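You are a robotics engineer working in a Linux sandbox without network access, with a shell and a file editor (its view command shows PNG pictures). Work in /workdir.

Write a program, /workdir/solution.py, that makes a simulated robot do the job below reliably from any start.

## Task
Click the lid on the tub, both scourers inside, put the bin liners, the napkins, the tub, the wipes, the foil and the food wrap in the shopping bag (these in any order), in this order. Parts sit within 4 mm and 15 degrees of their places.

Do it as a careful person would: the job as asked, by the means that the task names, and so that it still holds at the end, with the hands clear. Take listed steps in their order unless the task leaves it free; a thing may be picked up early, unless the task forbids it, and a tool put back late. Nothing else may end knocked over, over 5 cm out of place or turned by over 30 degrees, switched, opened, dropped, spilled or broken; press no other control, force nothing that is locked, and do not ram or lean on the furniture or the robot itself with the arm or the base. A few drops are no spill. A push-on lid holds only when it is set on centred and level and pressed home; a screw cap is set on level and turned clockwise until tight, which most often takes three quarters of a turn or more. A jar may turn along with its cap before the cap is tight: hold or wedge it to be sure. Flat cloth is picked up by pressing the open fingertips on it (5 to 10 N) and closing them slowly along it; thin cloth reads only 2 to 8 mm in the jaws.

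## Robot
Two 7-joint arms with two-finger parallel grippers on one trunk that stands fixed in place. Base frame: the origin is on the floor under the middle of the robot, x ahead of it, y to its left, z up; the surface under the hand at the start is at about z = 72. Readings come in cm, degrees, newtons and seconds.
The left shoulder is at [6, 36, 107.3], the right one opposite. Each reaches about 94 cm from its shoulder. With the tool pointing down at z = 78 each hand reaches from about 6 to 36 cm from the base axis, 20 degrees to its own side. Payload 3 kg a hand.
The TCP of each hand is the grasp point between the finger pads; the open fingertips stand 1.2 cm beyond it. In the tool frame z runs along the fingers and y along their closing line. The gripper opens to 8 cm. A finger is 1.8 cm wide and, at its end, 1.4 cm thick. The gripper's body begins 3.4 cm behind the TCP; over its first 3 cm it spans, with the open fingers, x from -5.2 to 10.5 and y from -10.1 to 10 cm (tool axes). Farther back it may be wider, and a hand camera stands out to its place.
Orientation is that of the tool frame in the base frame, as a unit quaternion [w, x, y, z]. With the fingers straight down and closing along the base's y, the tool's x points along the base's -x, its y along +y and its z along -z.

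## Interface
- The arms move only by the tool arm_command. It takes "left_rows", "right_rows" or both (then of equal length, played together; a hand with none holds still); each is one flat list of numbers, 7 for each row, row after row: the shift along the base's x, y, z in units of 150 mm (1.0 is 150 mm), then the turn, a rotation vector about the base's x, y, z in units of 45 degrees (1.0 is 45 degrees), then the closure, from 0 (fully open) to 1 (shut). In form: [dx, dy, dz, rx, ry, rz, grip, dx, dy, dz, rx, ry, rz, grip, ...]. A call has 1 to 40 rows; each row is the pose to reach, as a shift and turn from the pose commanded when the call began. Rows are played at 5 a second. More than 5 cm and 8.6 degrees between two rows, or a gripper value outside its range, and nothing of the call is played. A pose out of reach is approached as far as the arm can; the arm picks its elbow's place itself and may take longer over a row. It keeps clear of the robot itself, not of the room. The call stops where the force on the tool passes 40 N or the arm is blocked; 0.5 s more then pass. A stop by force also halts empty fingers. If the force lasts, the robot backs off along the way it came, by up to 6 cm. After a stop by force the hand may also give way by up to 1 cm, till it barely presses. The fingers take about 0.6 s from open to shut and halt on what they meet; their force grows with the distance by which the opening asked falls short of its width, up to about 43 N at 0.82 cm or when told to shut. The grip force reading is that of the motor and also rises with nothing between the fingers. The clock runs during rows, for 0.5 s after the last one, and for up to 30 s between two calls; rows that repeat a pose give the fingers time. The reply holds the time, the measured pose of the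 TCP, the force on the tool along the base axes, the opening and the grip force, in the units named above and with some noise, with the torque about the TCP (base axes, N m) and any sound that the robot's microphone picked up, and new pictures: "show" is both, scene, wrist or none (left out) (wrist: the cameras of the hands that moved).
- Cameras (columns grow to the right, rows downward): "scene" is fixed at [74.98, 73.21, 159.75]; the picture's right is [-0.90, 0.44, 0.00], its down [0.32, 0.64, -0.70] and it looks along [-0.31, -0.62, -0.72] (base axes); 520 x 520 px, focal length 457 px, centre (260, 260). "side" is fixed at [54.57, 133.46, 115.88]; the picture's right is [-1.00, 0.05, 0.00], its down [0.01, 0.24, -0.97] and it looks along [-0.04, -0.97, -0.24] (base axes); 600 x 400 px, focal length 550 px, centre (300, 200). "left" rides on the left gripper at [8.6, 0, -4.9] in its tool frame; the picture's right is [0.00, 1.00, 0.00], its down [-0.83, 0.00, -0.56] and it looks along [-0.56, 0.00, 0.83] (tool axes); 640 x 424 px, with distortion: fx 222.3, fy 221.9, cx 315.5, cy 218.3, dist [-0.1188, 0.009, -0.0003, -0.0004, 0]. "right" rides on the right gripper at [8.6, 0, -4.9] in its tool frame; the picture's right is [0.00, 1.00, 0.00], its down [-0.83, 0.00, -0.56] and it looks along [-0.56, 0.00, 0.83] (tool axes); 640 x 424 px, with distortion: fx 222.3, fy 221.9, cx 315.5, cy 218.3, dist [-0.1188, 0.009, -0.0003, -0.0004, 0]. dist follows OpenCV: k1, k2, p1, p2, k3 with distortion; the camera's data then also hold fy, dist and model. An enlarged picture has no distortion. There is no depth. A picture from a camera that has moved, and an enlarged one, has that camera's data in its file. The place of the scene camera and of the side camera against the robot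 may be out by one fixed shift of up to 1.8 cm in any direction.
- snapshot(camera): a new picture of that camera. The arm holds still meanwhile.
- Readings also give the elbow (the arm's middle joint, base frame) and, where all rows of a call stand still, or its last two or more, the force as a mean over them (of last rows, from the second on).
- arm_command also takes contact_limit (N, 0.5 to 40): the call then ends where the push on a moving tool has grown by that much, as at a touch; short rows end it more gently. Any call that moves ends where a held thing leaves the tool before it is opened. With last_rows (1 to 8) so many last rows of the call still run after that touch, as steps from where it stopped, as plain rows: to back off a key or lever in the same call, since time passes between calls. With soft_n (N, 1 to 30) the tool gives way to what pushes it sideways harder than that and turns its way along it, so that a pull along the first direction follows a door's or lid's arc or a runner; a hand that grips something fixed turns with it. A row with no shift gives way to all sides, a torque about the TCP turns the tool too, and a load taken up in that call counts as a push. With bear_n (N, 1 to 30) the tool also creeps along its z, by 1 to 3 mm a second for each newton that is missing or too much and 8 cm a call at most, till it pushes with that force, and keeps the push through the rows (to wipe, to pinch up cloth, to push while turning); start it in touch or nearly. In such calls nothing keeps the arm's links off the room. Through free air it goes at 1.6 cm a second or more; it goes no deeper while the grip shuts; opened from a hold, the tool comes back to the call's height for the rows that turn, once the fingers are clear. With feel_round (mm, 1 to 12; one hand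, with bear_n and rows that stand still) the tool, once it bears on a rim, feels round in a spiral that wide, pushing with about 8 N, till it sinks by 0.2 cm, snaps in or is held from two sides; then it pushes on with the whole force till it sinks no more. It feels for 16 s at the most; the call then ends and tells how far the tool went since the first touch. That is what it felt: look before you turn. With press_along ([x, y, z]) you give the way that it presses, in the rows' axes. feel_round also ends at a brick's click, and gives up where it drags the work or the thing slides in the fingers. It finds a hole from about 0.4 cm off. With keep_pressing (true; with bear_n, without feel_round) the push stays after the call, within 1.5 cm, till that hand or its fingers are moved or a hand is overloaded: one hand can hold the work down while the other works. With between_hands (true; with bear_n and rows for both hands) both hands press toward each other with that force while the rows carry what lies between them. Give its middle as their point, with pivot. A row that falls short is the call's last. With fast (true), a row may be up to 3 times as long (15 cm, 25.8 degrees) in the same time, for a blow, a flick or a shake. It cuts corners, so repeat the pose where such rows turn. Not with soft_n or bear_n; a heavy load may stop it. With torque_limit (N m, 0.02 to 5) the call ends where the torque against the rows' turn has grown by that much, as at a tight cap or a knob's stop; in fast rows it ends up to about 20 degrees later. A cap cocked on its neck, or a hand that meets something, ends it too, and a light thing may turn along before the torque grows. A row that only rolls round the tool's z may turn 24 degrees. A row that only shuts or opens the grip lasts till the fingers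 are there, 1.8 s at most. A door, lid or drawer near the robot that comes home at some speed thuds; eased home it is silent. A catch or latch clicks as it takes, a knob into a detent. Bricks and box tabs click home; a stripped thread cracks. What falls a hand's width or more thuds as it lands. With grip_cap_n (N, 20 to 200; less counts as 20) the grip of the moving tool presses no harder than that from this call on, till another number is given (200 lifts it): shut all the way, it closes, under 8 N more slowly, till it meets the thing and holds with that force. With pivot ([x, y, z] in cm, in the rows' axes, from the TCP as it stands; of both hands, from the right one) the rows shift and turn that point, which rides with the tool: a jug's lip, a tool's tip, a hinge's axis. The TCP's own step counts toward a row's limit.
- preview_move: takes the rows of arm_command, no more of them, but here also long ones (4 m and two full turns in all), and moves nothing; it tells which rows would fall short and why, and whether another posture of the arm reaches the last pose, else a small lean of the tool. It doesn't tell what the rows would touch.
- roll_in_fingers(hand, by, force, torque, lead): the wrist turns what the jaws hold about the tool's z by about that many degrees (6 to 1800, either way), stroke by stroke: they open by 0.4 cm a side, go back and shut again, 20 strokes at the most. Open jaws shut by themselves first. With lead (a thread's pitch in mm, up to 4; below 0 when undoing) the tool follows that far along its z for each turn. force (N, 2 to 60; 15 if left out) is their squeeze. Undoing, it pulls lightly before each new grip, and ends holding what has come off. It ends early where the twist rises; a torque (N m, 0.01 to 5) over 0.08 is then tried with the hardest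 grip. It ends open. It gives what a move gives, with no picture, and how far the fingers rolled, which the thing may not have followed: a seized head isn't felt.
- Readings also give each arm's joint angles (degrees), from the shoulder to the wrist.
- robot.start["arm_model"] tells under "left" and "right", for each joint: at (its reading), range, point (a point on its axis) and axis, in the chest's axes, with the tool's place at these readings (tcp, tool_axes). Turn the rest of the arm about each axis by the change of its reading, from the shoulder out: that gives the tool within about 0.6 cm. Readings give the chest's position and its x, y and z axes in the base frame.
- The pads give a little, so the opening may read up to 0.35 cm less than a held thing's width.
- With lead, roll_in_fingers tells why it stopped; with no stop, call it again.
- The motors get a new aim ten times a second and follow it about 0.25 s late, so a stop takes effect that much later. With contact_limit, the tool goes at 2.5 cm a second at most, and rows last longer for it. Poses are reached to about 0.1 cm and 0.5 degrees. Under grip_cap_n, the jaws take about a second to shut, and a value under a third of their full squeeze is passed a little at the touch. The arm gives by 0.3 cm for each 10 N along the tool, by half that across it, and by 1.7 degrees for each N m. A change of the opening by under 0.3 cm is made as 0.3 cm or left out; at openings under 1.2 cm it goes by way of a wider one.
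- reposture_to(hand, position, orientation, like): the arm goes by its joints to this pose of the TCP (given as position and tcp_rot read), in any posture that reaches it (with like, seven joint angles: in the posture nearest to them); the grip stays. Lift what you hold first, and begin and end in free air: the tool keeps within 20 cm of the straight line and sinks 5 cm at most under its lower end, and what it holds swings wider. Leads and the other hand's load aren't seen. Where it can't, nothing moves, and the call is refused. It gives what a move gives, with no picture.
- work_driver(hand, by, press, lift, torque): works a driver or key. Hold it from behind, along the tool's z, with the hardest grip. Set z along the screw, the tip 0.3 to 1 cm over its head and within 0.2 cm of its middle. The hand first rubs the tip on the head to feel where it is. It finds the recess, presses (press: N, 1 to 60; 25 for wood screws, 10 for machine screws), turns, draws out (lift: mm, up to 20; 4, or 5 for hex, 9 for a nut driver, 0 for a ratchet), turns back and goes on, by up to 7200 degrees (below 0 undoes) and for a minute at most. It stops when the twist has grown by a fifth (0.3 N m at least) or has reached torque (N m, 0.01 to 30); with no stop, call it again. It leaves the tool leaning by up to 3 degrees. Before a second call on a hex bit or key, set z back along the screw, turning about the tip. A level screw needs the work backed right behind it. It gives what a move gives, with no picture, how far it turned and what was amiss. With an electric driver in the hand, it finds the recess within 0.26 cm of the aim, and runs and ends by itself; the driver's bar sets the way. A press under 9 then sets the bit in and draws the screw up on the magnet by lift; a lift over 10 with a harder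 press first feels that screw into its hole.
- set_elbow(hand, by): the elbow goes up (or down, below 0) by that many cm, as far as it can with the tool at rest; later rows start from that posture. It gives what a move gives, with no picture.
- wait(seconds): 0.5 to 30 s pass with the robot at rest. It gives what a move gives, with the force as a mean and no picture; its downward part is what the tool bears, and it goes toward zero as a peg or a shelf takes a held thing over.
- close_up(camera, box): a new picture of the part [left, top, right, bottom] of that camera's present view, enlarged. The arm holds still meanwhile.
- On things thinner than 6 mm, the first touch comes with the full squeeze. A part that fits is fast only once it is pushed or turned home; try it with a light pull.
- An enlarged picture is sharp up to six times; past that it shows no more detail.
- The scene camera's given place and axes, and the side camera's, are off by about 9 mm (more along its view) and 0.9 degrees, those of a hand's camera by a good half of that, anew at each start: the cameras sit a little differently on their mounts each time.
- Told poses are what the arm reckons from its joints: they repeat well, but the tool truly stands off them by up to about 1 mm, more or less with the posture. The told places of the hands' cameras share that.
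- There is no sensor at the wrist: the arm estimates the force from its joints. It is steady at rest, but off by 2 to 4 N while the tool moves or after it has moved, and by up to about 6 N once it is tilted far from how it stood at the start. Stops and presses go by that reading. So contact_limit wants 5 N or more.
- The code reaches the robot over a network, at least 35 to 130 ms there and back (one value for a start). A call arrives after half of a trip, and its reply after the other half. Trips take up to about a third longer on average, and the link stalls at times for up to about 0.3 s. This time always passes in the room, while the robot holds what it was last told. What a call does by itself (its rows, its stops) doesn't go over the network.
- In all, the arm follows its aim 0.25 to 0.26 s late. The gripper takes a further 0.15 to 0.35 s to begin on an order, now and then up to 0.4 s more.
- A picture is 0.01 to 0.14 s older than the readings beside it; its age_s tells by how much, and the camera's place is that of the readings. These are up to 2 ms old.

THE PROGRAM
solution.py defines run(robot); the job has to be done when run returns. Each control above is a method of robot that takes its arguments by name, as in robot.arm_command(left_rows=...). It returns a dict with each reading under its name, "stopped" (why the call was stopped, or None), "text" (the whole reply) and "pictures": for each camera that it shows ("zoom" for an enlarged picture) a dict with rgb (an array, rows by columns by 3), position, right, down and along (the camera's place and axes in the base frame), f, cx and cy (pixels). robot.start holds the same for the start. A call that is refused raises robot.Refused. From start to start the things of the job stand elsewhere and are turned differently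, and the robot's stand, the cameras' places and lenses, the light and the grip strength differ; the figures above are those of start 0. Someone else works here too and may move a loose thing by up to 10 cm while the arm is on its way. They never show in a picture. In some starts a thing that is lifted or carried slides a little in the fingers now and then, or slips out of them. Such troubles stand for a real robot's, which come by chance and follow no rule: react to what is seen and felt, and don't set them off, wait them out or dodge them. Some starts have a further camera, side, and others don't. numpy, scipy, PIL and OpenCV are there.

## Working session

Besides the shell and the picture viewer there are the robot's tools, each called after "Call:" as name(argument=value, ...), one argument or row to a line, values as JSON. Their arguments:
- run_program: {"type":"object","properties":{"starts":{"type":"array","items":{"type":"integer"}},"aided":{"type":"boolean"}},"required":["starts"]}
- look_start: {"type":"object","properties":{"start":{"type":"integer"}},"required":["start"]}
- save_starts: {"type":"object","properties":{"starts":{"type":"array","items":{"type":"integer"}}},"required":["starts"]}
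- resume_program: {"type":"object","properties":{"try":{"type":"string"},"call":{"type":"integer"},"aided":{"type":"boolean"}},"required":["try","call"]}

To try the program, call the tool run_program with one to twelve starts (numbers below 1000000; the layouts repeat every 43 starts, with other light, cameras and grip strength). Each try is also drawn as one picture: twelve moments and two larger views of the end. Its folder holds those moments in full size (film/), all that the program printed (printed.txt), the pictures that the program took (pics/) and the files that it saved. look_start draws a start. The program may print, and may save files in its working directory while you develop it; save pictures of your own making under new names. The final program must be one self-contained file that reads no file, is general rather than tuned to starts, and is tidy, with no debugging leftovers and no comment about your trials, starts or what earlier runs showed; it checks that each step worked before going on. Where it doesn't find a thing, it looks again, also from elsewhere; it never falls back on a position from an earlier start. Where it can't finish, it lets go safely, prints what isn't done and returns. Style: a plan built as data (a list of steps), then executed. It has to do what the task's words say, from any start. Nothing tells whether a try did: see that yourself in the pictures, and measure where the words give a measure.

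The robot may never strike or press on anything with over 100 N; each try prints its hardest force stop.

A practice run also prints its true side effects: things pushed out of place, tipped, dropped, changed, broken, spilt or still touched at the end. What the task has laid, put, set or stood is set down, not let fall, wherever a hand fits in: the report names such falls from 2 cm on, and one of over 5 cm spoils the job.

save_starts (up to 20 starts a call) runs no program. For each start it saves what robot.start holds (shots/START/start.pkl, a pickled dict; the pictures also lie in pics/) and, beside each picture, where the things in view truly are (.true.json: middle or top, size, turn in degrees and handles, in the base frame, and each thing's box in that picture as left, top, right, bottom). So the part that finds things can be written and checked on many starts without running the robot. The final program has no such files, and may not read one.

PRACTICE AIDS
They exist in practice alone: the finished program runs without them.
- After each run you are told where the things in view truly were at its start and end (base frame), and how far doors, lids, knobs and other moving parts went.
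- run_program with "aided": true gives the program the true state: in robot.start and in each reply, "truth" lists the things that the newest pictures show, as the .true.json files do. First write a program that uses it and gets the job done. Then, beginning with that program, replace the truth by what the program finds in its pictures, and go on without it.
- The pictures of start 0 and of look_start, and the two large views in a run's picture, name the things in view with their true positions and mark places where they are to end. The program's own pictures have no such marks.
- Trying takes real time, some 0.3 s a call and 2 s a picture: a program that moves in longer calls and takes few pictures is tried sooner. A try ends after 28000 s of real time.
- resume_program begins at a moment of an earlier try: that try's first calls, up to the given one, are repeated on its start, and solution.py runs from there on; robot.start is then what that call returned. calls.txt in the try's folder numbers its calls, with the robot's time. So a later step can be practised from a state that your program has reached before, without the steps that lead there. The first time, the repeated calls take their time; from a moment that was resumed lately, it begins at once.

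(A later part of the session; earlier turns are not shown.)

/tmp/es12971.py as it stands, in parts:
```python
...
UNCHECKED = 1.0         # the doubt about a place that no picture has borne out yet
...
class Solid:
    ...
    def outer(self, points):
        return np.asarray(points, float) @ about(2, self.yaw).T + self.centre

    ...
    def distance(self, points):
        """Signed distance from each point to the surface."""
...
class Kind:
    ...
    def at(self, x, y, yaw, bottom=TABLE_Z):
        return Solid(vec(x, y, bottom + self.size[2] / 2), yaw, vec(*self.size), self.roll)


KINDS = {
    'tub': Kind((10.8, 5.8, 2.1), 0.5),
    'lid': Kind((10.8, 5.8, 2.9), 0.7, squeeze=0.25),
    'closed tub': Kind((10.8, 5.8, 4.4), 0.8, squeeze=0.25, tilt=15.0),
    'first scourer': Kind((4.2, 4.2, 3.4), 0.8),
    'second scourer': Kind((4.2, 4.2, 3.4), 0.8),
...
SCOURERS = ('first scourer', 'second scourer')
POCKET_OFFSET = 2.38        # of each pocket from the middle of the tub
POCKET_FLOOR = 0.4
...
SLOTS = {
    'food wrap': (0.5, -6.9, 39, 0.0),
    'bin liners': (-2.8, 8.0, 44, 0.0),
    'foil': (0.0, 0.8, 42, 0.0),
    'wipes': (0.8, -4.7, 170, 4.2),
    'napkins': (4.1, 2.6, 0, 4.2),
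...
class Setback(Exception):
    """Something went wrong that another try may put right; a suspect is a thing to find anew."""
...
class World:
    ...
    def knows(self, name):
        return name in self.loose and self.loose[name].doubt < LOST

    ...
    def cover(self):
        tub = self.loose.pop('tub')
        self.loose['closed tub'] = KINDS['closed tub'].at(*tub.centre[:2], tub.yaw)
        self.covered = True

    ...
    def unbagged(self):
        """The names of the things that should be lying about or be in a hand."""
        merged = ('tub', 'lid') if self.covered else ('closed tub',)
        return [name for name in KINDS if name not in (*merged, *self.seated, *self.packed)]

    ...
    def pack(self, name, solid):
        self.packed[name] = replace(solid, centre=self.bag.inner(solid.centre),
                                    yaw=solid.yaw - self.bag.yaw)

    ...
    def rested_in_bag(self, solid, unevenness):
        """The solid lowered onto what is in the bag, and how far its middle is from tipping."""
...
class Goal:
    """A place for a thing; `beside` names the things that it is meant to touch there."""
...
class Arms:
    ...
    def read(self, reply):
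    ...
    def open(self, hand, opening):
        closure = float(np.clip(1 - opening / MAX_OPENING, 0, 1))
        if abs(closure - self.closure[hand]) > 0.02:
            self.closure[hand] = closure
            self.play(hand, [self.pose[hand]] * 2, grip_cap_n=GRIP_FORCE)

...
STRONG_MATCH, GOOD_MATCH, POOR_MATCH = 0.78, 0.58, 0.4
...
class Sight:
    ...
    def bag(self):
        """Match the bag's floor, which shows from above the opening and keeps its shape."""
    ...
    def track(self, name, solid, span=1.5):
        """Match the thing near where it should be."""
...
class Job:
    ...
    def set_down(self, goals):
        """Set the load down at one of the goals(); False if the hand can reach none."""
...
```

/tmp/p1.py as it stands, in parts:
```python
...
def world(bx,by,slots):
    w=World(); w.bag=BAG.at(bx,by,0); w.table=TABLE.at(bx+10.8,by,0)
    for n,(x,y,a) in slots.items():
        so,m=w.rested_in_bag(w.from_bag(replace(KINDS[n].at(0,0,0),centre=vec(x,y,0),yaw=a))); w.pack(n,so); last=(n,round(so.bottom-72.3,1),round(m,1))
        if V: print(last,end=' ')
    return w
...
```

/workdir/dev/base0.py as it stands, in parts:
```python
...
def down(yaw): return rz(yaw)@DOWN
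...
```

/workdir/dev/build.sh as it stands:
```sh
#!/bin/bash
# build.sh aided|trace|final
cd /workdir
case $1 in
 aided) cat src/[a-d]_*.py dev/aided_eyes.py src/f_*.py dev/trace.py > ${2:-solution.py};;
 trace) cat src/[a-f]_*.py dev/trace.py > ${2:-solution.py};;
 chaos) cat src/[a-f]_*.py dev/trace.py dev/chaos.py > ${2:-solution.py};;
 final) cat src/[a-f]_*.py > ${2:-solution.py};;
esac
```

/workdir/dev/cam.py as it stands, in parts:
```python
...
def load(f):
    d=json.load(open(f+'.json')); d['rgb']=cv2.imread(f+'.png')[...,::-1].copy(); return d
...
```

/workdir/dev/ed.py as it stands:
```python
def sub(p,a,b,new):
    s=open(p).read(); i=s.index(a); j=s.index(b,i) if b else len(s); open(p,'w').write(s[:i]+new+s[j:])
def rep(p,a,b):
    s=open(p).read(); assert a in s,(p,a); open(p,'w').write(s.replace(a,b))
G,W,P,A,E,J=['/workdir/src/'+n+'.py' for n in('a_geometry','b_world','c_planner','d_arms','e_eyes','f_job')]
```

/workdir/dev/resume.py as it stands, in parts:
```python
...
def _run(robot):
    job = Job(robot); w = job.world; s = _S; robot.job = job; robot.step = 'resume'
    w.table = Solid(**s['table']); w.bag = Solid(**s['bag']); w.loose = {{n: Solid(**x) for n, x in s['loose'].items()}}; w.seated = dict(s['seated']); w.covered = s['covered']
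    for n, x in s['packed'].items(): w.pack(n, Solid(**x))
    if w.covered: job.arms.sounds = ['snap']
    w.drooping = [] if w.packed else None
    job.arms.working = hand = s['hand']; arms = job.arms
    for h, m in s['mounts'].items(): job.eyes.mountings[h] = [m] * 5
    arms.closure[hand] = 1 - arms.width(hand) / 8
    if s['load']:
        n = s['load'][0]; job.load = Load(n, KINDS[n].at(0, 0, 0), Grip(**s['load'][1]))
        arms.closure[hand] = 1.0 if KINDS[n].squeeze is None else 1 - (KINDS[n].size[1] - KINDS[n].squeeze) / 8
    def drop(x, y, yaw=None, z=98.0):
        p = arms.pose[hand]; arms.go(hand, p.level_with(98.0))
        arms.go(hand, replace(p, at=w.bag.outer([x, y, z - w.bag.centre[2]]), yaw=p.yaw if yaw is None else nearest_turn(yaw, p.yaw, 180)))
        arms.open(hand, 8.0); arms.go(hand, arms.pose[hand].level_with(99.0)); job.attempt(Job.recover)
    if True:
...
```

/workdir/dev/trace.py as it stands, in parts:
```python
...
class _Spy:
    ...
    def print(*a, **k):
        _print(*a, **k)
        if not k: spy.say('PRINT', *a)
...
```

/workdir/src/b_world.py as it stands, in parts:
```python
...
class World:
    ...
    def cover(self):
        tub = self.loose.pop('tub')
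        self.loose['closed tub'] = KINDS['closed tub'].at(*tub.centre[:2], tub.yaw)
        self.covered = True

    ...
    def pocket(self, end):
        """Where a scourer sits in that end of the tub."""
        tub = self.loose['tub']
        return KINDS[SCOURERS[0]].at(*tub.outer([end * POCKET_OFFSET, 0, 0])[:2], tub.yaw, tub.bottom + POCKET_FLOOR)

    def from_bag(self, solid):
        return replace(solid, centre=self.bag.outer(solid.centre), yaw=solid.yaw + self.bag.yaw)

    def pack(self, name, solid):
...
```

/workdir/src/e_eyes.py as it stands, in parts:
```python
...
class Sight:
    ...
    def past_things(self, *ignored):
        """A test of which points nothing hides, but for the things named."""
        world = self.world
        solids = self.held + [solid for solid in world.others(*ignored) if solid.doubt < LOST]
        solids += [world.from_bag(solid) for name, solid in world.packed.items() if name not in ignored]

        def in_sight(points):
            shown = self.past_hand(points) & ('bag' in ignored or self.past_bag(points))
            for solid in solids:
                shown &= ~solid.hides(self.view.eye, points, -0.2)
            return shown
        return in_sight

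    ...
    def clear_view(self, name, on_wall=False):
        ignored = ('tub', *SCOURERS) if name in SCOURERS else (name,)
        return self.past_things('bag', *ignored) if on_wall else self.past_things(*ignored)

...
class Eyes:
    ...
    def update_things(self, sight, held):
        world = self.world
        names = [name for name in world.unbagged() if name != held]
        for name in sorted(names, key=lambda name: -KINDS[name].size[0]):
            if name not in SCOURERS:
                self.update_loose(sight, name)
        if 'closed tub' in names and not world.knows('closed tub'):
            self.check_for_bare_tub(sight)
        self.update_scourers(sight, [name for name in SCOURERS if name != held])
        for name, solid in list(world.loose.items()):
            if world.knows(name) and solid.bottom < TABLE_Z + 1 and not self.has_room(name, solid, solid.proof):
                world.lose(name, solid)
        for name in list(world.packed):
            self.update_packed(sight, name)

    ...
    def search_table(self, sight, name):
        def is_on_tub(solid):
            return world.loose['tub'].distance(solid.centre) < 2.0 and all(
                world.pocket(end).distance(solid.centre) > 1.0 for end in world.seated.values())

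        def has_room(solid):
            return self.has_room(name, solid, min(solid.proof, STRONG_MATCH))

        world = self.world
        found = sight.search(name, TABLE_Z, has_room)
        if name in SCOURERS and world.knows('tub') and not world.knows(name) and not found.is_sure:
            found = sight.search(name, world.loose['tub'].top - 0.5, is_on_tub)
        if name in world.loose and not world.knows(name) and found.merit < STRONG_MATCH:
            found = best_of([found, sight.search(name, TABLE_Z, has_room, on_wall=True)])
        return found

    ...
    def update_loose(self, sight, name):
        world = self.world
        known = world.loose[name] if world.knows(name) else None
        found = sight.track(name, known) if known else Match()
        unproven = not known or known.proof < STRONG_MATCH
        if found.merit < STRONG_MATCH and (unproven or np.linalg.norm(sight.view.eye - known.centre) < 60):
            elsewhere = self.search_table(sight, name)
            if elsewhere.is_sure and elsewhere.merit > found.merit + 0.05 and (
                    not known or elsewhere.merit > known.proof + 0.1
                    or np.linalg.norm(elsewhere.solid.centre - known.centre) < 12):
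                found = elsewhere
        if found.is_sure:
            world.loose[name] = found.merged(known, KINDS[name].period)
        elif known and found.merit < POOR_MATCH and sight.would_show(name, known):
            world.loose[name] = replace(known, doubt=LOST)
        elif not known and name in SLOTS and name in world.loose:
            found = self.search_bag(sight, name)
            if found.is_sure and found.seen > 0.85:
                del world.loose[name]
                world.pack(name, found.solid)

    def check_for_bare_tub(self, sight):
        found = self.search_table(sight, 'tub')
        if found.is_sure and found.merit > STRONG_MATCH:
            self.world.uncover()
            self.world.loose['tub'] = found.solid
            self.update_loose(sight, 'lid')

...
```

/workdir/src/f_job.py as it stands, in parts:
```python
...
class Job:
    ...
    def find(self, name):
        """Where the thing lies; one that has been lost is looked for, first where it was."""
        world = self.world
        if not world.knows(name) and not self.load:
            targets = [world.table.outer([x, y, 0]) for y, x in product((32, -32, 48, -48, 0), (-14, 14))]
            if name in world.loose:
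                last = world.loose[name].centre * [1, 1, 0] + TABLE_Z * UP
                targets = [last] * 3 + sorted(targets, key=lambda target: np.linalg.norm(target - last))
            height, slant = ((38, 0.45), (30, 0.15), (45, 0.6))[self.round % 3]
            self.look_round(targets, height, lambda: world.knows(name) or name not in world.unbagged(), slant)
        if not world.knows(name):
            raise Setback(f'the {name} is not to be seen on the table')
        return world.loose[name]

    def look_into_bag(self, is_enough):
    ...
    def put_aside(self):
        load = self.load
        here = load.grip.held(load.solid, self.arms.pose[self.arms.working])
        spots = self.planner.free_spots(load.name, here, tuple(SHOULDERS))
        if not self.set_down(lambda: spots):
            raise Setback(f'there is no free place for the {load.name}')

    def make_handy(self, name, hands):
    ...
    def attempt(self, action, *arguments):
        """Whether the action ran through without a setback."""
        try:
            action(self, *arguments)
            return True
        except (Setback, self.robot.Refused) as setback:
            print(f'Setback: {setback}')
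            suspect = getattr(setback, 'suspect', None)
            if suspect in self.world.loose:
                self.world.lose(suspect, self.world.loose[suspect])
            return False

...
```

View /tmp/a.png

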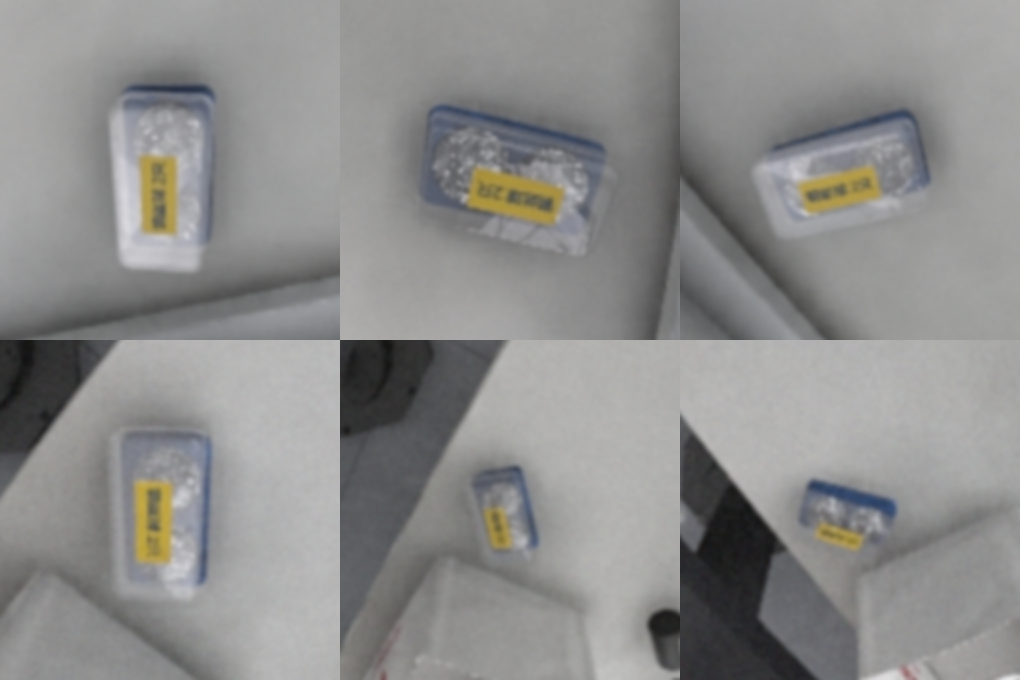

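```bash
cd /workdir; cat src/a_geometry.py; cat src/c_planner.py
```

```text
"""Close the scourer tub and pack the shopping bag.

Lengths are in cm, angles in degrees, forces in N, all in the robot's base frame.
"""
import heapq
import re
from collections import Counter
from dataclasses import dataclass, field, replace
from functools import lru_cache
from itertools import chain, count, islice, product
from operator import itemgetter

import cv2
import numpy as np
from scipy import ndimage
from scipy.spatial.transform import Rotation

# --------------------------------------------------------------------------- shapes

TABLE_Z = 72.0
UP = np.array([0.0, 0.0, 1.0])
UNCHECKED = 1.0         # the doubt about a place that no picture has borne out yet
LOST = np.inf


def vec(*values):
    return np.array(values, float)


def unit(v):
    return v / np.linalg.norm(v)


def about(axis, degrees):
    """Rotation matrix about axis 0, 1 or 2."""
    c, s = np.cos(np.radians(degrees)), np.sin(np.radians(degrees))
    i, j = (axis + 1) % 3, (axis + 2) % 3
    m = np.eye(3)
    m[i, i], m[i, j], m[j, i], m[j, j] = c, -s, s, c
    return m


def heading(yaw):
    return about(2, yaw)[:, 0]


def bearing(v):
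    return np.degrees(np.arctan2(v[1], v[0]))


def nearest_turn(angle, to, period=360.0):
    return (angle - to + period / 2) % period - period / 2 + to


@lru_cache(maxsize=None)
def shell(xs, ys, zs, spacing):
    """Points on the surface of the box that spans the three ranges."""
    axes = [np.linspace(a, b, int(np.ceil(abs(b - a) / spacing)) + 1) for a, b in (xs, ys, zs)]
    points = np.array(list(product(*axes)))
    return points[((points == [xs[0], ys[0], zs[0]]) | (points == [xs[1], ys[1], zs[1]])).any(1)]


@dataclass(frozen=True, eq=False)
class Solid:
    """An upright box, or a roll lying along its length; yaw is the heading of the length."""
    centre: np.ndarray
    yaw: float
    size: np.ndarray
    roll: bool = False
    doubt: float = UNCHECKED
    proof: float = 1.0      # the merit of the best match that has shown it to be there

    @property
    def bottom(self):
        return self.centre[2] - self.size[2] / 2

    @property
    def top(self):
        return self.centre[2] + self.size[2] / 2

    def shifted(self, by):
        return replace(self, centre=self.centre + by)

    def outer(self, points):
        return np.asarray(points, float) @ about(2, self.yaw).T + self.centre

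    def inner(self, points):
        return (np.asarray(points, float) - self.centre) @ about(2, self.yaw)

    def surface(self, spacing=2.5):
        half = self.size / 2
        points = shell(*zip(-half, half), spacing).copy()
        if self.roll:
            points[:, 1:] *= half[1] / np.maximum(np.hypot(*points[:, 1:].T), half[1])[:, None]
        return self.outer(points)

    def distance(self, points):
        """Signed distance from each point to the surface."""
        q = np.abs(self.inner(points))
        if self.roll:
            q = np.stack([q[..., 0], np.hypot(q[..., 1], q[..., 2])], -1) - self.size[:2] / 2
        else:
            q = q - self.size / 2
        return np.linalg.norm(np.maximum(q, 0), axis=-1) + np.minimum(q.max(-1), 0)

    def hides(self, eye, points, margin=0.0):
        """Whether the box round the solid lies between the eye and each point."""
        start = self.inner(eye)
        faces = np.multiply.outer((-1, 1), self.size / 2 + margin) - start
        crossings = faces[:, None] / (self.inner(points) - start + 1e-9)
        return crossings.min(0).max(1).clip(0) < crossings.max(0).min(1).clip(max=1)

    def rise(self, aside):
        """How far the upper side is over the middle, that far from the centre line."""
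        return np.sqrt(np.maximum(self.size[2] ** 2 / 4 - self.roll * aside ** 2, 0))

    def height_at(self, points):
        """Height of the upper side under each point; 0 beside the solid."""
        q = np.abs(self.inner(points))
        return np.where((q[:, :2] < self.size[:2] / 2).all(1), self.centre[2] + self.rise(q[:, 1]), 0.0)


def gap(points, solids):
    """Least distance from the points to any of the solids, counted up to 5 cm."""
    low, high = points.min(0) - 5.0, points.max(0) + 5.0
    near = [s for s in solids
            if np.linalg.norm(s.centre - s.centre.clip(low, high)) < np.linalg.norm(s.size) / 2]
    return min([5.0] + [solid.distance(points).min() for solid in near])


# --------------------------------------------------------------------------- the hand

FINGERS_DOWN = np.diag([-1.0, 1.0, -1.0])
MAX_OPENING = 8.0
FINGERTIP = 1.2
CAMERA_AT = vec(8.6, 0.0, -4.9)
HAND_BODY = np.vstack([
    shell((-2.0, 2.0), (-10.1, 10.1), (-6.0, -3.4), 2.1),
    shell((-2.8, 2.8), (-10.1, 10.1), (-11.0, -6.5), 2.9),
    shell((-5.2, -3.0), (-1.8, 1.8), (-9.0, -5.0), 2.2),
    shell((7.3, 10.5), (-1.3, 1.3), (-8.0, -4.3), 2.0),
    shell((-2.8, 2.8), (-9.0, 9.0), (-15.0, -12.0), 3.0),
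    shell((-4.0, 4.0), (-4.0, 4.0), (-24.0, -15.0), 4.0)])
FINGER = np.array([(x, y, z)
                   for z, ys in ((1.2, (0, 0.7, 1.45)), (0.4, (0, 1.45)), (-0.45, (0, 1.45)),
                                 (-1.3, (1.0, 2.0)), (-2.1, (1.2, 2.55)), (-3.4, (1.2, 2.55)))
                   for y in ys for x in (-0.9, 0.9)])
SHOULDERS = {'left': vec(6.0, 36.0, 107.3), 'right': vec(6.0, -36.0, 107.3)}
WRIST_MIDDLE = {'left': -45.0, 'right': 45.0}


@dataclass(frozen=True, eq=False)
class Pose:
    """A pose of the TCP. Pitch leans the hand about its closing line and raises the camera."""
    at: np.ndarray
    yaw: float
    pitch: float = 0.0
    roll: float = 0.0

    @property
    def axes(self):
        return about(2, self.yaw) @ about(0, self.roll) @ about(1, self.pitch) @ FINGERS_DOWN

    def shifted(self, by):
        return replace(self, at=self.at + by)

    def raised(self, by):
        """The pose lifted square to its closing line."""
        return self.shifted(by * (about(2, self.yaw) @ about(0, self.roll))[:, 2])

    def level_with(self, z):
        return replace(self, at=vec(self.at[0], self.at[1], z))

    def towards(self, other, t):
        return Pose(*(a + t * (b - a) for a, b in zip(vars(self).values(), vars(other).values())))

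    def away_from(self, other):
        """Distance and turn between two poses."""
        turn = vec(self.yaw - other.yaw, self.pitch - other.pitch, self.roll - other.roll)
        return np.linalg.norm(self.at - other.at), np.linalg.norm(turn)

    def is_near(self, other, distance, turn):
        return all(np.less(self.away_from(other), (distance, turn)))

    def fingers(self, opening):
        finger = FINGER + [0, opening / 2, 0]
        return np.vstack([finger, finger * [1, -1, 1]]) @ self.axes.T + self.at

    def wrist(self, hand):
        """Centre of the wrist, and the way from the shoulder to it across the tool."""
        along = self.axes[:, 2]
        flange = self.at - 21.0 * along
        out = flange - SHOULDERS[hand]
        out = unit(out - along * (out @ along))
        return flange - 8.8 * out, out

    def body(self, hand):
        centre, out = self.wrist(hand)
        along = self.axes[:, 2]
        housing = centre + np.array(list(product((-5, 0, 5), (-5, 0, 5), (4.5,)))) @ [
            out, np.cross(along, out), along]
        return np.vstack([HAND_BODY @ self.axes.T + self.at, housing])

    def twist(self, hand):
        """How far the last joint is turned from the middle of its range."""
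        out, axes = self.wrist(hand)[1], self.axes
        return nearest_turn(np.degrees(np.arctan2(-out @ axes[:, 1], -out @ axes[:, 0])) - WRIST_MIDDLE[hand], 0)

    def wound(self, hand):
        """The same pose, with its yaw counted the way the last joint can turn."""
        yaw = bearing(self.at - SHOULDERS[hand]) + WRIST_MIDDLE[hand] + self.twist(hand)
        return replace(self, yaw=nearest_turn(self.yaw, yaw))

    def strain(self, hand):
        """0 for an easy pose, over 1 for one that the arm cannot take."""
        stretch = np.linalg.norm(self.wrist(hand)[0] - SHOULDERS[hand])
        return max(0.0, (stretch - 62.0) / 9.3, (26.0 - stretch) / 6.5, (abs(self.twist(hand)) - 120.0) / 34.0)


# --------------------------------------------------------------------------- planning

@dataclass(frozen=True)
class Grip:
    """How the hand sits on a level thing: along it, over its middle, and leaning."""
    along: float
    rise: float
    pitch: float
    tilt: float = 0.0       # how much further the hand leans once the thing is lifted

    def carrying(self, solid):
        """The grip on a level stand-in for the tilted thing, which reaches as low as its low end."""
        along, _, rise = about(1, self.tilt) @ vec(self.along, 0, self.rise)
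        return Grip(along, rise + solid.size[0] / 2 * np.sin(np.radians(abs(self.tilt))), self.pitch + self.tilt)

    def offset(self, yaw, roll):
        return about(2, yaw) @ about(0, roll) @ vec(self.along, 0, self.rise)

    def pose(self, solid, yaw, roll=0.0):
        return Pose(solid.centre + self.offset(yaw, roll), yaw, self.pitch, roll)

    def held(self, solid, pose):
        """Where the solid is with the hand at that pose."""
        return replace(solid, centre=pose.at - self.offset(pose.yaw, pose.roll), yaw=pose.yaw)


@dataclass(frozen=True, eq=False)
class Goal:
    """A place for a thing; `beside` names the things that it is meant to touch there."""
    solid: Solid
    cost: float = 0.0
    in_bag: bool = False
    beside: tuple = ()


@dataclass(frozen=True, eq=False)
class Way:
    """Four poses that lead from the travel height down to a thing or its place."""
    cost: float
    hand: str
    high: Pose
    hover: Pose
    near: Pose
    end: Pose
    opening: float
    grip: Grip = None
    goal: Goal = None

    @property
    def poses(self):
        return [self.high, self.hover, self.near, self.end]


SHIFTS = (0.0, 1.2, -1.2, 3.0, -3.0, 5.0, -5.0)
PITCHES = (0, 15, -15, 28, -28, 34, 40, 50)
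ASKEW = list(product((0, 24, -24, 12, -12), (0, 12, -12)))       # turns and rolls off square to a box
ROLLS = (0, 10, -10, 20, -20, 29, -29)
SIDESTEPS = [vec(0, 0, 0)] + [8.0 * heading(angle) for angle in range(0, 360, 45)]


def tightness(clearance, least=0.05):
    return 4.0 * max(0.0, 1.2 - clearance) ** 2 if clearance > least else np.inf


def effort(hand, poses):
    strain = max(pose.strain(hand) for pose in poses)
    return 2.0 * strain ** 6 if strain < 1.0 else np.inf


def cheapest_first(rough, work_out, limit=np.inf):
    """Yield (cost, result) by rising cost, working out no more options than that takes.

    Rough is a list, or a rising stream, of (part of the cost, option); work_out gives (the rest, result).
    """
    heap = []
    if isinstance(rough, list):
        rough = sorted(rough, key=itemgetter(0))
    for order, (part, option) in enumerate(chain(rough, [(np.inf, None)])):
        while heap and heap[0][0] <= part:
            yield heapq.heappop(heap)[::2]
        if part >= limit:
            return
        rest, result = work_out(option)
        if part + rest < limit:
            heapq.heappush(heap, (part + rest, order, result))


def between(start, end, spacing=3.5, angle=15.0):
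    distance, turn = start.away_from(end)
    steps = int(np.ceil(max(distance / spacing, turn / angle, 1.0)))
    return [start.towards(end, (i + 1) / steps) for i in range(steps)]


class Planner:
    """Chooses hands, grips and ways that stay clear of everything the world knows of."""

    def __init__(self, world, arms):
        self.world, self.arms = world, arms

    def detour(self, hand, pose):
        distance, turn = self.arms.pose[hand].away_from(pose.wound(hand))
        return 0.004 * distance + 0.002 * turn

    def swept(self, hand, poses, opening, load=None):
        """Points of the hand, and of the (grip, solid) that it holds, at all the poses."""
        points = [part for pose in poses for part in (pose.body(hand), pose.fingers(opening))]
        if load:
            points += [load[0].held(load[1], pose).surface() for pose in poses]
        return np.vstack(points)

    def crowding(self, points, ignored):
        """Cost of coming close to things; the bag gives a little, where nothing else will do."""
        off_bag = gap(points, [self.world.bag]) - 0.3
        return max(tightness(gap(points, self.world.obstacles('bag', *ignored))),
                   -0.3 * off_bag if 'bag' in ignored else tightness(off_bag, least=-1.6))

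    def brushing(self, points):
        """Cost of coming close to the handles, which give way."""
        depth = 0.0
        for handle in self.world.handles():
            level = handle.inner(points[(points[:, 2] > handle.bottom) & (points[:, 2] < handle.top + 3)])
            depth = (handle.size[:2] / 2 + 1.0 - np.abs(level[:, :2])).min(1).max(initial=depth)
        return 0.5 * depth + 0.1 * depth ** 2

    def way_down(self, hand, end, opening, ignored, load=None):
        """The best way from the travel height to a pose near the table."""
        def work_out(option):
            step, unwind = option
            near = replace(end.raised(3.6), pitch=end.pitch + (load[0].tilt if load else 0.0))
            hover = replace(near, at=near.at + 3.6 * UP + step, yaw=near.yaw - unwind)
            high = hover.level_with(TRAVEL_Z)
            poses = [end, near] + between(near, hover) + between(hover, high)
            cost = effort(hand, poses)
            if cost < np.inf:
                points = self.swept(hand, poses[2:], opening, load)
                cost += self.crowding(points, ignored) + 0.5 * self.brushing(end.body(hand))
                cost += 1.5 * self.brushing(self.swept(hand, [hover] + between(hover, high), opening, load))
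            return cost, (high, hover, near, end)

        twist = end.twist(hand)
        unwinds = (0.0, 20 * np.sign(twist)) if abs(twist) > 135 else (0.0,)
        rough = [(0.5 * step.any() + 0.04 * abs(unwind), (step, unwind)) for step in SIDESTEPS for unwind in unwinds]
        cost, poses = next(cheapest_first(rough, work_out), (np.inf, [end] * 4))
        return Way(cost, hand, *poses, opening)

    def way_on_table(self, hand, grip, solid, end, ignored):
        """The way to take a solid from the table or to set it down there."""
        skew = 0.0 if solid.size[0] == solid.size[1] else nearest_turn(end.yaw - solid.yaw, 0, 180)
        askew = np.radians(np.hypot(skew, 0 if solid.roll else end.roll))
        width = solid.size[1] / np.cos(askew) + 1.8 * np.tan(askew)
        body, fingers = end.body(hand), end.fingers(width)
        over_table = (fingers[:, 2].min() - TABLE_Z - 0.12) / max(0.01, np.sin(np.radians(abs(end.roll))))
        beside = gap(fingers, self.world.obstacles(*ignored))
        slack = min(1.3, (MAX_OPENING - width) / 2, beside / 2 + 0.1, over_table)
        clearance = min(gap(body, [solid]) + 0.4, body[:, 2].min() - TABLE_Z)
        cost = max(self.crowding(body, ignored), tightness(clearance)) + tightness(slack + 0.15)
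        if cost == np.inf or slack < 0.25:
            return Way(np.inf, hand, *[end] * 4, width)
< truncated lines 378-382 >
...     """The way to set a solid down in the bag: in through the middle, then aside."""
        opening = solid.size[1] + 0.7
        contents = self.world.contents()
        body, fingers = end.body(hand), end.fingers(opening)
        outline = np.vstack([body, fingers, solid.surface()])
        clearance = min(self.world.room_in_bag(outline), gap(body, contents + [solid]) + 0.2,
                        gap(fingers, contents) + 0.4, body[:, 2].min() - TABLE_Z - BAG_FLOOR)
        if clearance < 0.05:
            return Way(np.inf, hand, *[end] * 4, opening)
        inward = (self.world.bag.centre - solid.centre) * [1, 1, 0]
        step = max((inward * part for part in (0.0, 0.15, 0.3)),
                   key=lambda step: self.world.room_in_bag(outline + step))
        clear_of = max([solid.bottom] + [other.top for other in contents])
        near = end.shifted(UP * max(2.0, clear_of + 0.8 - solid.bottom))
        hover = near.shifted(step + UP)
        high = hover.level_with(TRAVEL_Z)
        cost = tightness(clearance) + effort(hand, [high, hover, end])
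        return Way(cost, hand, high, hover, near, end, opening, grip)

    def ways_to_put(self, name, hand, grip, goals):
        """Ways to set down the thing as it is held, the best first."""
        def work_out(option):
            goal, flip, roll = option
            end = grip.pose(goal.solid, goal.solid.yaw + flip, roll).wound(hand)
            if end.strain(hand) > 1.0:
                return np.inf, None
            if goal.in_bag:
                way = self.way_in_bag(hand, grip, goal.solid, end)
            else:
                way = self.way_on_table(hand, grip, goal.solid, end, (name,) + goal.beside)
            return way.cost + self.detour(hand, end), replace(way, goal=goal)

        rough = [(goal.cost + 0.01 * abs(roll), (goal, flip, roll))
                 for goal, flip in product(goals, (0, 180))
                 for roll in (ROLLS if goal.solid.roll and goal.in_bag else (0,))]
        return (replace(way, cost=cost) for cost, way in cheapest_first(rough, work_out))

    def ways_to_take(self, name, solid, exact=False, like=None, limit=np.inf):
        """Ways to take the thing, the best first; `like` keeps to the grip of an earlier way.

        A thing taken askew stays partly so in the jaws, which will not do where its place is to be exact.
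        """
        def work_out(option):
            hand, grip, yaw, roll, skew = option
            end = replace(grip.pose(solid, yaw, roll), yaw=yaw + skew).wound(hand)
            if end.strain(hand) > 1.0:
                return np.inf, None
            way = self.way_on_table(hand, grip, solid, end, ignored)
            return way.cost + self.detour(hand, end), way

        kind, is_round = KINDS[name], name in SCOURERS
        ignored = (name, 'bag') if self.world.is_on_wall(solid) else (name,)
        yaws = range(0, 360, 30) if is_round else (solid.yaw, solid.yaw + 180)
        shifts = [shift for shift in SHIFTS if abs(shift) <= max(solid.size[0] / 2 - 2.45, 0)]
        pitches = [pitch for pitch in PITCHES if pitch >= 0 or solid.size[0] / 2 < CAMERA_AT[0]]
        styles = [(0.0, 0, kind.tilt), (0.0, 0, -kind.tilt)] if kind.tilt else list(product(shifts, pitches, (0.0,)))
        twists = [(0, 0)] if exact or is_round or kind.tilt else ASKEW
        if solid.roll:
            twists = list(product((0,) if exact else (0, 24, -24), ROLLS))
        rough = []
        for hand, (shift, pitch, tilt), (skew, roll) in product(SHOULDERS, styles, twists):
            askew = np.hypot(skew, 0 if solid.roll else roll)
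            grip = Grip(shift, solid.size[2] / 2 - kind.depth + 0.3 * bool(askew), pitch, tilt)
            if like is None or (hand, grip) == (like.hand, like.grip):
                cost = 0.04 * abs(pitch) + 0.03 * abs(roll) + (0.3 + 0.75 * kind.fins) * abs(shift) + 0.15 * askew
                rough += [(cost + 0.3 * (hand != self.arms.working), (hand, grip, yaw, roll, skew)) for yaw in yaws]
        return cheapest_first(rough, work_out, limit)

    def first_followable(self, ways, lead=()):
        """The first way that the arm can really follow; ways like a refused one are passed over."""
        refused = []
        for way in islice(ways, 60):
            if any(way.hand == other.hand and way.end.is_near(other.end, 8.0, 15.0) for other in refused):
                continue
            if self.arms.can_follow(way.hand, [*lead, *way.poses]):
                return way
            refused.append(way)
            if len(refused) == 6:
                break
        return None

    def transfer(self, name, goals, limit=np.inf, like=None):
        """The best way to take the thing such that it can go on to a goal, or None."""
        @lru_cache(maxsize=None)
        def onward(hand, grip):
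            put = next(self.ways_to_put(name, hand, grip.carrying(solid), goals), None)
            return put.cost if put else np.inf

        solid, bound = self.world.loose[name], like.cost + 1.5 if like else limit
        takes = self.ways_to_take(name, solid, any(goal.in_bag or goal.beside for goal in goals), like, bound)
        for cost, take in islice(cheapest_first(takes, lambda way: (onward(way.hand, way.grip), way), bound), 12):
            if self.arms.can_follow(take.hand, take.poses) and self.first_followable(
                    self.ways_to_put(name, take.hand, take.grip.carrying(solid), goals), take.poses + [take.high]):
                return replace(take, cost=cost)
        return self.transfer(name, goals, limit) if like else None

    def placement(self, name, hand, grip, goals):
        return self.first_followable(self.ways_to_put(name, hand, grip, goals))

    def ways_straight_down(self, name, solid, hands, depth):
        """Upright ways onto the middle of the solid, the best first."""
        grip = Grip(0.0, solid.size[2] / 2 - depth, 0.0)
        ends = [(hand, grip.pose(solid, solid.yaw + flip).wound(hand)) for hand in hands for flip in (0, 180)]
        ways = [self.way_on_table(hand, grip, solid, end, (name,)) for hand, end in ends if end.strain(hand) < 1]
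        return sorted((way for way in ways if way.cost < np.inf),
                      key=lambda way: way.cost + self.detour(way.hand, way.end))

    def bag_goals(self, name, anywhere=False):
        """Steady places in the bag near the thing's slot."""
        solid, (x, y, yaw, height) = KINDS[name].at(0, 0, 0), SLOTS[name]
        xs, ys, turns = (0, 0.8, -0.8), (0, 0.8, -0.8), (0, 7, -7)
        places = [(x + dx, y + dy, yaw + turn) for dx, dy, turn in product(xs, ys, turns)]
        if anywhere:
            places = product(np.arange(-4.5, 5, 1.5), np.arange(-9, 9.1, 1.5), range(0, 180, 15))
        goals = []
        for u, v, angle in places:
            there = self.world.from_bag(replace(solid, centre=vec(u, v, 0), yaw=angle))
            clearance = self.world.room_in_bag(there.surface(50.0))
            if clearance < 0.2:
                continue
            there, margin = self.world.rested_in_bag(there, 1.8 if KINDS[name].tilt else 0.35)
            over = max(0.0, there.bottom - TABLE_Z - BAG_FLOOR - height)
            off = np.hypot(u - x, v - y) + 0.1 * abs(nearest_turn(angle, yaw, 180) - yaw)
            cost = min(1.2 * off, 3.0) + over + tightness(margin / 1.6)
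            if cost < np.inf and there.top < self.world.bag.top - 1:
                goals.append(Goal(there, cost, in_bag=True))
        return sorted(goals, key=lambda goal: goal.cost)[:60]

    def is_handy(self, name, solid, hand):
        """Whether that hand can come straight down on the solid with room to spare."""
        return any(way.cost < 1.5 and way.end.strain(hand) < 0.8
                   for way in self.ways_straight_down(name, solid, [hand], KINDS[name].depth))

    def free_spots(self, name, solid, hands):
        """Places on the table, near where the solid is, that are handy for one of the hands."""
        def work_out(there):
            free = (self.world.on_table(there, 2.5)
                    and gap(there.surface(), self.world.obstacles(name)) > 2.5
                    and any(self.is_handy(name, there, hand) for hand in hands))
            return (0.0 if free else np.inf), there

        table = self.world.table
        xs, ys = (np.arange(-half + 6, half - 5, 4.0) for half in table.size[:2] / 2)
        rough = []
        for x, y, yaw in product(xs, ys, range(0, 180, 30)):
            there = replace(solid, centre=table.outer([x, y, solid.size[2] / 2]), yaw=yaw)
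            rough.append((0.04 * np.linalg.norm((there.centre - solid.centre)[:2]), there))
        return [Goal(there, cost) for cost, there in islice(cheapest_first(rough, work_out), 80)]

    def pushing_pose(self, name, side, turn, pitch):
        """The pose and opening that push the thing towards that side: from behind, or from inside the tub."""
        solid = self.world.loose[name]
        depth, face = solid.size[1::-1] if side % 180 else solid.size[:2]
        height = solid.size[2] * 0.85 if solid.roll else max(2.3, solid.size[2] * 0.6)
        pose = Pose(solid.centre, solid.yaw + turn, pitch).level_with(TABLE_Z + height)
        if name == 'tub' and not self.world.seated and turn % 180:
            return pose.shifted(0.022 * pitch * heading(pose.yaw) - 0.3 * UP), 3.4
        opening = 0.5 if (turn - side) % 180 else min(4.8, face - 3.0)
        fingers, direction = pose.fingers(opening), heading(solid.yaw + side)
        ahead = (fingers[fingers[:, 2] < solid.top + 0.4] - pose.at) @ direction
        return pose.shifted(-(depth / 2 + ahead.max(initial=0.0) + 0.25) * direction), opening

    def shove(self, name):
        """A way down to the thing and a push that makes it easier to take, or None."""
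        world, solid = self.world, self.world.loose[name]

        @lru_cache(maxsize=None)
        def onward(side, length):
            there = solid.shifted(length * heading(solid.yaw + side))
            outline = there.surface(1.5)
            if length and not (world.on_table(there, 1.0) and gap(outline, [world.bag] + world.furniture()) > 0.2):
                return np.inf
            jostling = max(0.0, 0.5 - gap(outline, world.others(name)))
            return 2.0 * jostling + next(self.ways_to_take(name, there), (np.inf,))[0]

        def work_out(option):
            hand, end, opening, side, length = option
            push, body = length * heading(solid.yaw + side), end.body(hand)
            points = np.vstack([body, end.fingers(opening)])
            passed = np.vstack([points + push * part for part in (0.0, 0.5, 1.0)] + [points + push + 6 * UP])
            cost = effort(hand, [end.shifted(push)]) + 0.3 * self.crowding(passed, (name,))
            cost += 0.3 * tightness(min(body[:, 2].min() - TABLE_Z - 0.3, gap(body, [solid])))
            if cost == np.inf or not onward(side, length) < onward(0, 0.0) - 1.0:
                return np.inf, None
            way = self.way_down(hand, end, opening, (name,))
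            return cost + 0.5 * way.cost + onward(side, length), (way, push)

        rough = []
        for side, turn, pitch in product(range(0, 360, 90), range(0, 360, 90), (0, 15, -15, 25, -25, 35)):
            end, opening = self.pushing_pose(name, side, turn, pitch)
            for hand, length in product(SHOULDERS, (4.0, 6.0, 8.5, 11.5)):
                if end.strain(hand) < 1.0:
                    cost = 0.02 * abs(pitch) + 0.15 * length + 1.5 * (opening < 1)
                    rough.append((cost, (hand, end.wound(hand), opening, side, length)))
        for _, (way, push) in islice(cheapest_first(rough, work_out), 8):
            if self.arms.can_follow(way.hand, way.poses + [way.end.shifted(push)]):
                return way, push
        return None

    def handle_arc(self, wall):
        """A hand and the poses that swing the handle of that wall from over the opening to outside."""
        arc = [(14.5, 100, 0), (14.5, 85.4, 0), (10, 93, 0.1), (4, 97.5, 0.3), (-2, 98, 0.5), (-7, 95, 0.75),
               (-10, 91, 1), (-11, 88, 1), (-9, 102, 1)]
        bag = replace(self.world.bag, yaw=self.world.bag.yaw + 90 - 90 * wall)
        rough = []
        for hand, side, pitch, turned in product(SHOULDERS, (1, -1), (0, 20, -20), (False, True)):
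            first = Pose(bag.centre, bag.yaw + 90 * side, pitch, 20 * side).wound(hand)
            last = replace(first, roll=0)
            if turned:
                last = replace(last, yaw=first.yaw - 90 * side, pitch=45)
            poses = [replace(first.towards(last, t),
                             at=bag.outer([x - bag.size[0] / 2, 0, z - bag.centre[2]]))
                     for x, z, t in arc]
            cost = effort(hand, poses) + 0.1 * abs(pitch) + turned + self.detour(hand, poses[0])
            rough.append((cost, (hand, poses)))
        options = cheapest_first(rough, lambda option: (0.0 if self.arms.can_follow(*option) else np.inf,
                                                        option))
        return next(options, (None, None))[1]

    def viewpoint(self, target, height, slant, avoid):
        """A hand and a pose that look down at the target, away from earlier camera places."""
        rough = []
        for hand, back, yaw in product(SHOULDERS, (0.15, 0.3, 0.45, 0.6), range(0, 360, 30)):
            camera = vec(target[0], target[1], TABLE_Z + height) - back * height * heading(yaw)
            pose = Pose(camera - about(2, yaw) @ FINGERS_DOWN @ CAMERA_AT, yaw).wound(hand)
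            cost = effort(hand, [pose]) + 4 * abs(back - slant) + 2 * self.detour(hand, pose)
            cost += 0.3 * (hand != self.arms.working)
            cost += sum(0.15 * max(0.0, 20.0 - np.linalg.norm(camera - other)) for other in avoid)
            rough.append((cost, (hand, pose, camera)))

        def work_out(option):
            hand, pose, camera = option
            cost = 0.0
            if self.world.table:
                cost += tightness(gap(pose.body(hand), self.world.furniture()) - 2.0)
            if self.world.bag and self.world.bag.distance(target) > 0:
                sight = camera + np.linspace(0, 0.9, 30)[:, None] * (target - camera)
                cost += 1.5 * max(0.0, 2.0 - gap(sight, [self.world.bag]))
                cost += 0.4 * max(0.0, 2.0 - gap(sight, self.world.handles()))
            return cost, (hand, pose)

        options = (option for _, option in islice(cheapest_first(rough, work_out), 8))
        return next(((hand, pose) for hand, pose in options if self.arms.can_follow(hand, [pose])), None)

    def is_clear(self, hand, start, end, load):
        """Whether the hand may go straight from one pose to the other."""
        poses = between(start, end)
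        points = self.swept(hand, poses, self.arms.width(hand), load and (load.grip, load.solid))
        return (effort(hand, poses) < np.inf and gap(points, self.world.obstacles()) > 1.0
                and gap(points, self.world.handles()) > 0.5)
```

```bash
cd /workdir; grep -n "CHAOS\|=====\|PRINT" runs/061_start89/log.txt | head -24 | cut -c1-150; python3 - <<'E'
import pickle
S=pickle.load(open('/workdir/runs/061_start89/shots.pkl','rb'))
last=None
for s in S[:40]:
    t=[(t['name'][:9],t['centre']) for t in s['truth'] or [] if t['name'] in('tub','steel scourer','tub lid')]
    if t!=last: print(s['n'],s['step'],t)
    last=t
E
```

```text
1:#0 t=0 ===== survey []
15:#11 t=20.8 ===== find_things []
35:#30 t=42.5 ===== seat_scourer [1]
53:#50 t=68.0 PRINT CHAOS first scourer [53. 23. 83.]
54:#50 t=68.0 PRINT Setback: the left hand stopped: the held thing left the tool
55:#50 t=68.0 ===== recover []
60:#54 t=72.9 ===== seat_scourer [2]
86:#82 t=106.4 ===== set_lid_on []
101:#98 t=126.8 PRINT CHAOS lid [49. 25. 83.]
102:#98 t=126.8 PRINT Setback: the left hand stopped: the held thing left the tool
103:#98 t=126.8 ===== recover []
107:#101 t=130.8 ===== set_lid_on []
136:#130 t=166.4 PRINT Setback: a scourer is not in its pocket
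137:#130 t=166.4 ===== recover []
140:#132 t=169.8 ===== set_lid_on []
166:#160 t=198.2 ===== click_lid []
217:#216 t=283.4 PRINT Setback: the lid does not click
218:#216 t=283.4 ===== recover []
233:#229 t=301.8 ===== set_lid_on []
261:#259 t=334.6 ===== click_lid []
312:#315 t=421.1 PRINT Setback: the lid does not click
313:#315 t=421.1 ===== recover []
328:#328 t=439.7 ===== set_lid_on []
355:#357 t=470.7 ===== click_lid []
4 survey [] [('tub', [54.2, 21.0, 73.0]), ('steel sco', [55.7, 37.4, 73.7]), ('steel sco', [78.1, 24.2, 73.7]), ('tub lid', [39.8, 34.4, 73.4])]
54 recover [] [('tub', [54.3, 20.7, 73.0]), ('steel sco', [52.4, 22.3, 74.7]), ('steel sco', [78.1, 24.2, 73.7]), ('tub lid', [39.8, 34.4, 73.4])]
74 seat_scourer [2] [('tub', [54.3, 20.7, 73.0]), ('steel sco', [52.4, 22.3, 74.7]), ('steel sco', [56.1, 19.5, 81.8]), ('tub lid', [39.8, 34.4, 73.4])]
82 seat_scourer [2] [('tub', [54.3, 20.7, 73.0]), ('steel sco', [52.4, 22.3, 74.7]), ('steel sco', [56.1, 19.3, 74.1]), ('tub lid', [39.8, 34.4, 73.4])]
101 recover [] [('tub', [54.3, 20.7, 73.0]), ('steel sco', [52.4, 22.4, 74.6]), ('steel sco', [56.1, 19.3, 74.1]), ('tub lid', [48.7, 27.0, 74.4])]
122 set_lid_on [] [('tub', [54.3, 20.7, 73.0]), ('steel sco', [52.4, 22.4, 74.5]), ('steel sco', [56.2, 19.2, 74.1]), ('tub lid', [47.6, 33.3, 81.6])]
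130 set_lid_on [] [('tub', [54.3, 20.7, 73.0]), ('steel sco', [52.4, 22.4, 74.5]), ('steel sco', [56.2, 19.2, 74.1]), ('tub lid', [47.6, 33.5, 73.4])]
152 set_lid_on [] [('tub', [54.3, 20.7, 73.0]), ('steel sco', [52.4, 22.4, 74.5]), ('steel sco', [56.2, 19.2, 74.1]), ('tub lid', [53.9, 21.0, 82.8])]
160 set_lid_on [] [('tub', [54.3, 20.7, 73.0]), ('steel sco', [52.4, 22.4, 74.5]), ('steel sco', [56.2, 19.2, 74.1]), ('tub lid', [54.0, 21.0, 75.5])]
186 click_lid [] [('tub', [54.9, 20.5, 73.0]), ('steel sco', [53.0, 22.2, 74.5]), ('steel sco', [56.7, 18.9, 74.1]), ('tub lid', [54.9, 20.5, 75.3])]
209 click_lid [] [('tub', [54.2, 21.0, 73.0]), ('steel sco', [52.3, 22.7, 74.5]), ('steel sco', [56.3, 19.5, 74.1]), ('tub lid', [54.3, 21.0, 75.3])]
219 recover [] [('tub', [54.1, 21.1, 73.0]), ('steel sco', [52.2, 22.8, 74.5]), ('steel sco', [56.1, 19.5, 74.1]), ('tub lid', [60.2, 28.9, 80.9])]
227 recover [] [('tub', [54.1, 21.1, 73.0]), ('steel sco', [52.2, 22.8, 74.5]), ('steel sco', [56.1, 19.5, 74.1]), ('tub lid', [60.4, 28.9, 73.4])]
251 set_lid_on [] [('tub', [54.1, 21.1, 73.0]), ('steel sco', [52.2, 22.8, 74.5]), ('steel sco', [56.1, 19.5, 74.1]), ('tub lid', [53.9, 21.2, 82.7])]
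259 set_lid_on [] [('tub', [54.1, 21.1, 73.0]), ('steel sco', [52.2, 22.8, 74.5]), ('steel sco', [56.1, 19.5, 74.1]), ('tub lid', [53.8, 21.3, 75.4])]
285 click_lid [] [('tub', [54.4, 20.8, 73.0]), ('steel sco', [52.5, 22.4, 74.5]), ('steel sco', [56.4, 19.1, 74.1]), ('tub lid', [54.5, 20.7, 75.2])]
308 click_lid [] [('tub', [53.5, 21.4, 73.0]), ('steel sco', [51.6, 23.1, 74.5]), ('steel sco', [55.5, 19.7, 74.1]), ('tub lid', [53.6, 21.2, 75.2])]
```

```bash
cd /workdir; cp -r src /tmp/src_061; python3 - <<'E'
exec(open('/workdir/dev/ed.py').read())
rep(W,"""        tub = self.loose.pop('tub')
        self.loose['closed tub'] =""","""        tub = self.loose.pop('tub')
        self.loose.pop('lid', None)
        self.loose['closed tub'] =""")
rep(W,"""        tub = self.loose['tub']
        return KINDS[SCOURERS[0]].at(*tub.outer([end * POCKET_OFFSET, 0, 0])[:2], tub.yaw, tub.bottom + POCKET_FLOOR)
""","""        tub = self.loose['tub']
        return KINDS[SCOURERS[0]].at(*tub.outer([end * POCKET_OFFSET, 0, 0])[:2], tub.yaw, tub.bottom + POCKET_FLOOR)

    def is_lost(self, name):
        return name in self.loose and not self.knows(name)
""")
rep(E,"""        ignored = ('tub', *SCOURERS) if name in SCOURERS else (name,)
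""","""        ignored = ('tub', *SCOURERS) if name in SCOURERS else ('tub', name) if name == 'closed tub' else (name,)
""")
rep(E,"""        world = self.world
        names = [name for name in world.unbagged() if name != held]
""","""        world = self.world
        if world.is_lost('lid') and 'tub' in world.loose and len(world.seated) == len(SCOURERS):
            self.check_for_lid_on_tub(sight)
        names = [name for name in world.unbagged() if name != held]
""")
rep(E,"""        if 'closed tub' in names and not world.knows('closed tub'):
""","""        if world.is_lost('closed tub'):
""")
rep(E,"""        if name in world.loose and not world.knows(name) and found.merit < STRONG_MATCH:
""","""        if world.is_lost(name) and found.merit < STRONG_MATCH:
""")
rep(E,"""        elif not known and name in SLOTS and name in world.loose:
""","""        elif world.is_lost(name) and name in SLOTS:
""")
rep(E,"""    def check_for_bare_tub(self, sight):
""","""    def check_for_lid_on_tub(self, sight):
        tub = self.world.loose['tub']
        if sight.track('closed tub', KINDS['closed tub'].at(*tub.centre[:2], tub.yaw)).is_sure:
            self.world.cover()

    def check_for_bare_tub(self, sight):
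""")
rep(J,"""        if not world.knows(name):
            raise Setback(f'the {name} is not to be seen on the table')
        return world.loose[name]
""","""        if world.knows(name):
            return world.loose[name]
        if name in SLOTS and world.is_lost(name) and not self.load and world.bag.distance(world.loose[name].centre) < -1:
            world.pack(name, world.rested_in_bag(replace(world.loose.pop(name), doubt=UNCHECKED), 1.0)[0])
            raise Setback(f'the {name}, lost over the bag and nowhere outside it, must be inside')
        raise Setback(f'the {name} is not to be seen on the table')
""")
rep(J,"""        if not self.set_down(lambda: spots):
            raise Setback(f'there is no free place for the {load.name}')
""","""        if not self.set_down(lambda: spots) and not self.set_down(lambda: [Goal(load.solid)]):
            raise Setback(f'there is no free place for the {load.name}')
""")
E
grep -n "not world.knows(name)\|not self.world.knows" src/*.py
```

```text
src/e_eyes.py:455:        if name in SCOURERS and world.knows('tub') and not world.knows(name) and not found.is_sure:
src/e_eyes.py:512:                       and (not world.knows(name) or pocket.distance(world.loose[name].centre) < 0)]
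src/f_job.py:76:        if not world.knows(name) and not self.load:
```

```bash
cd /workdir; python3 - <<'E'
exec(open('/workdir/dev/ed.py').read())
rep(J,'''        """Whether the action ran through without a setback."""
''','''        """Whether the action ran through. Any fault counts as a setback, so that a load is still set down."""
''')
rep(J,"""        except (Setback, self.robot.Refused) as setback:
""","""        except Exception as setback:
""")
rep(J,"""        if name in SLOTS and world.is_lost(name) and not self.load and world.bag.distance(world.loose[name].centre) < -1:
            world.pack(name, world.rested_in_bag(replace(world.loose.pop(name), doubt=UNCHECKED), 1.0)[0])
            raise Setback(f'the {name}, lost over the bag and nowhere outside it, must be inside')
""","""        if name in SLOTS and world.is_lost(name) and world.bag.distance(world.loose[name].centre) < -1:
            world.pack(name, world.rested_in_bag(replace(world.loose.pop(name), doubt=UNCHECKED), 1.0)[0])
            raise Setback(f'the {name}, lost over the bag and not to be seen outside it, is taken to be inside')
""")
E
sed -i "s/if w.covered: job.arms.sounds = \['snap'\]/if w.covered and 'lid' not in w.loose: job.arms.sounds = ['snap']/" dev/resume.py
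python3 dev/resume.py 061_93 185 pass "click the lid home"
```

```text
resume at 185 recover [] load None
```

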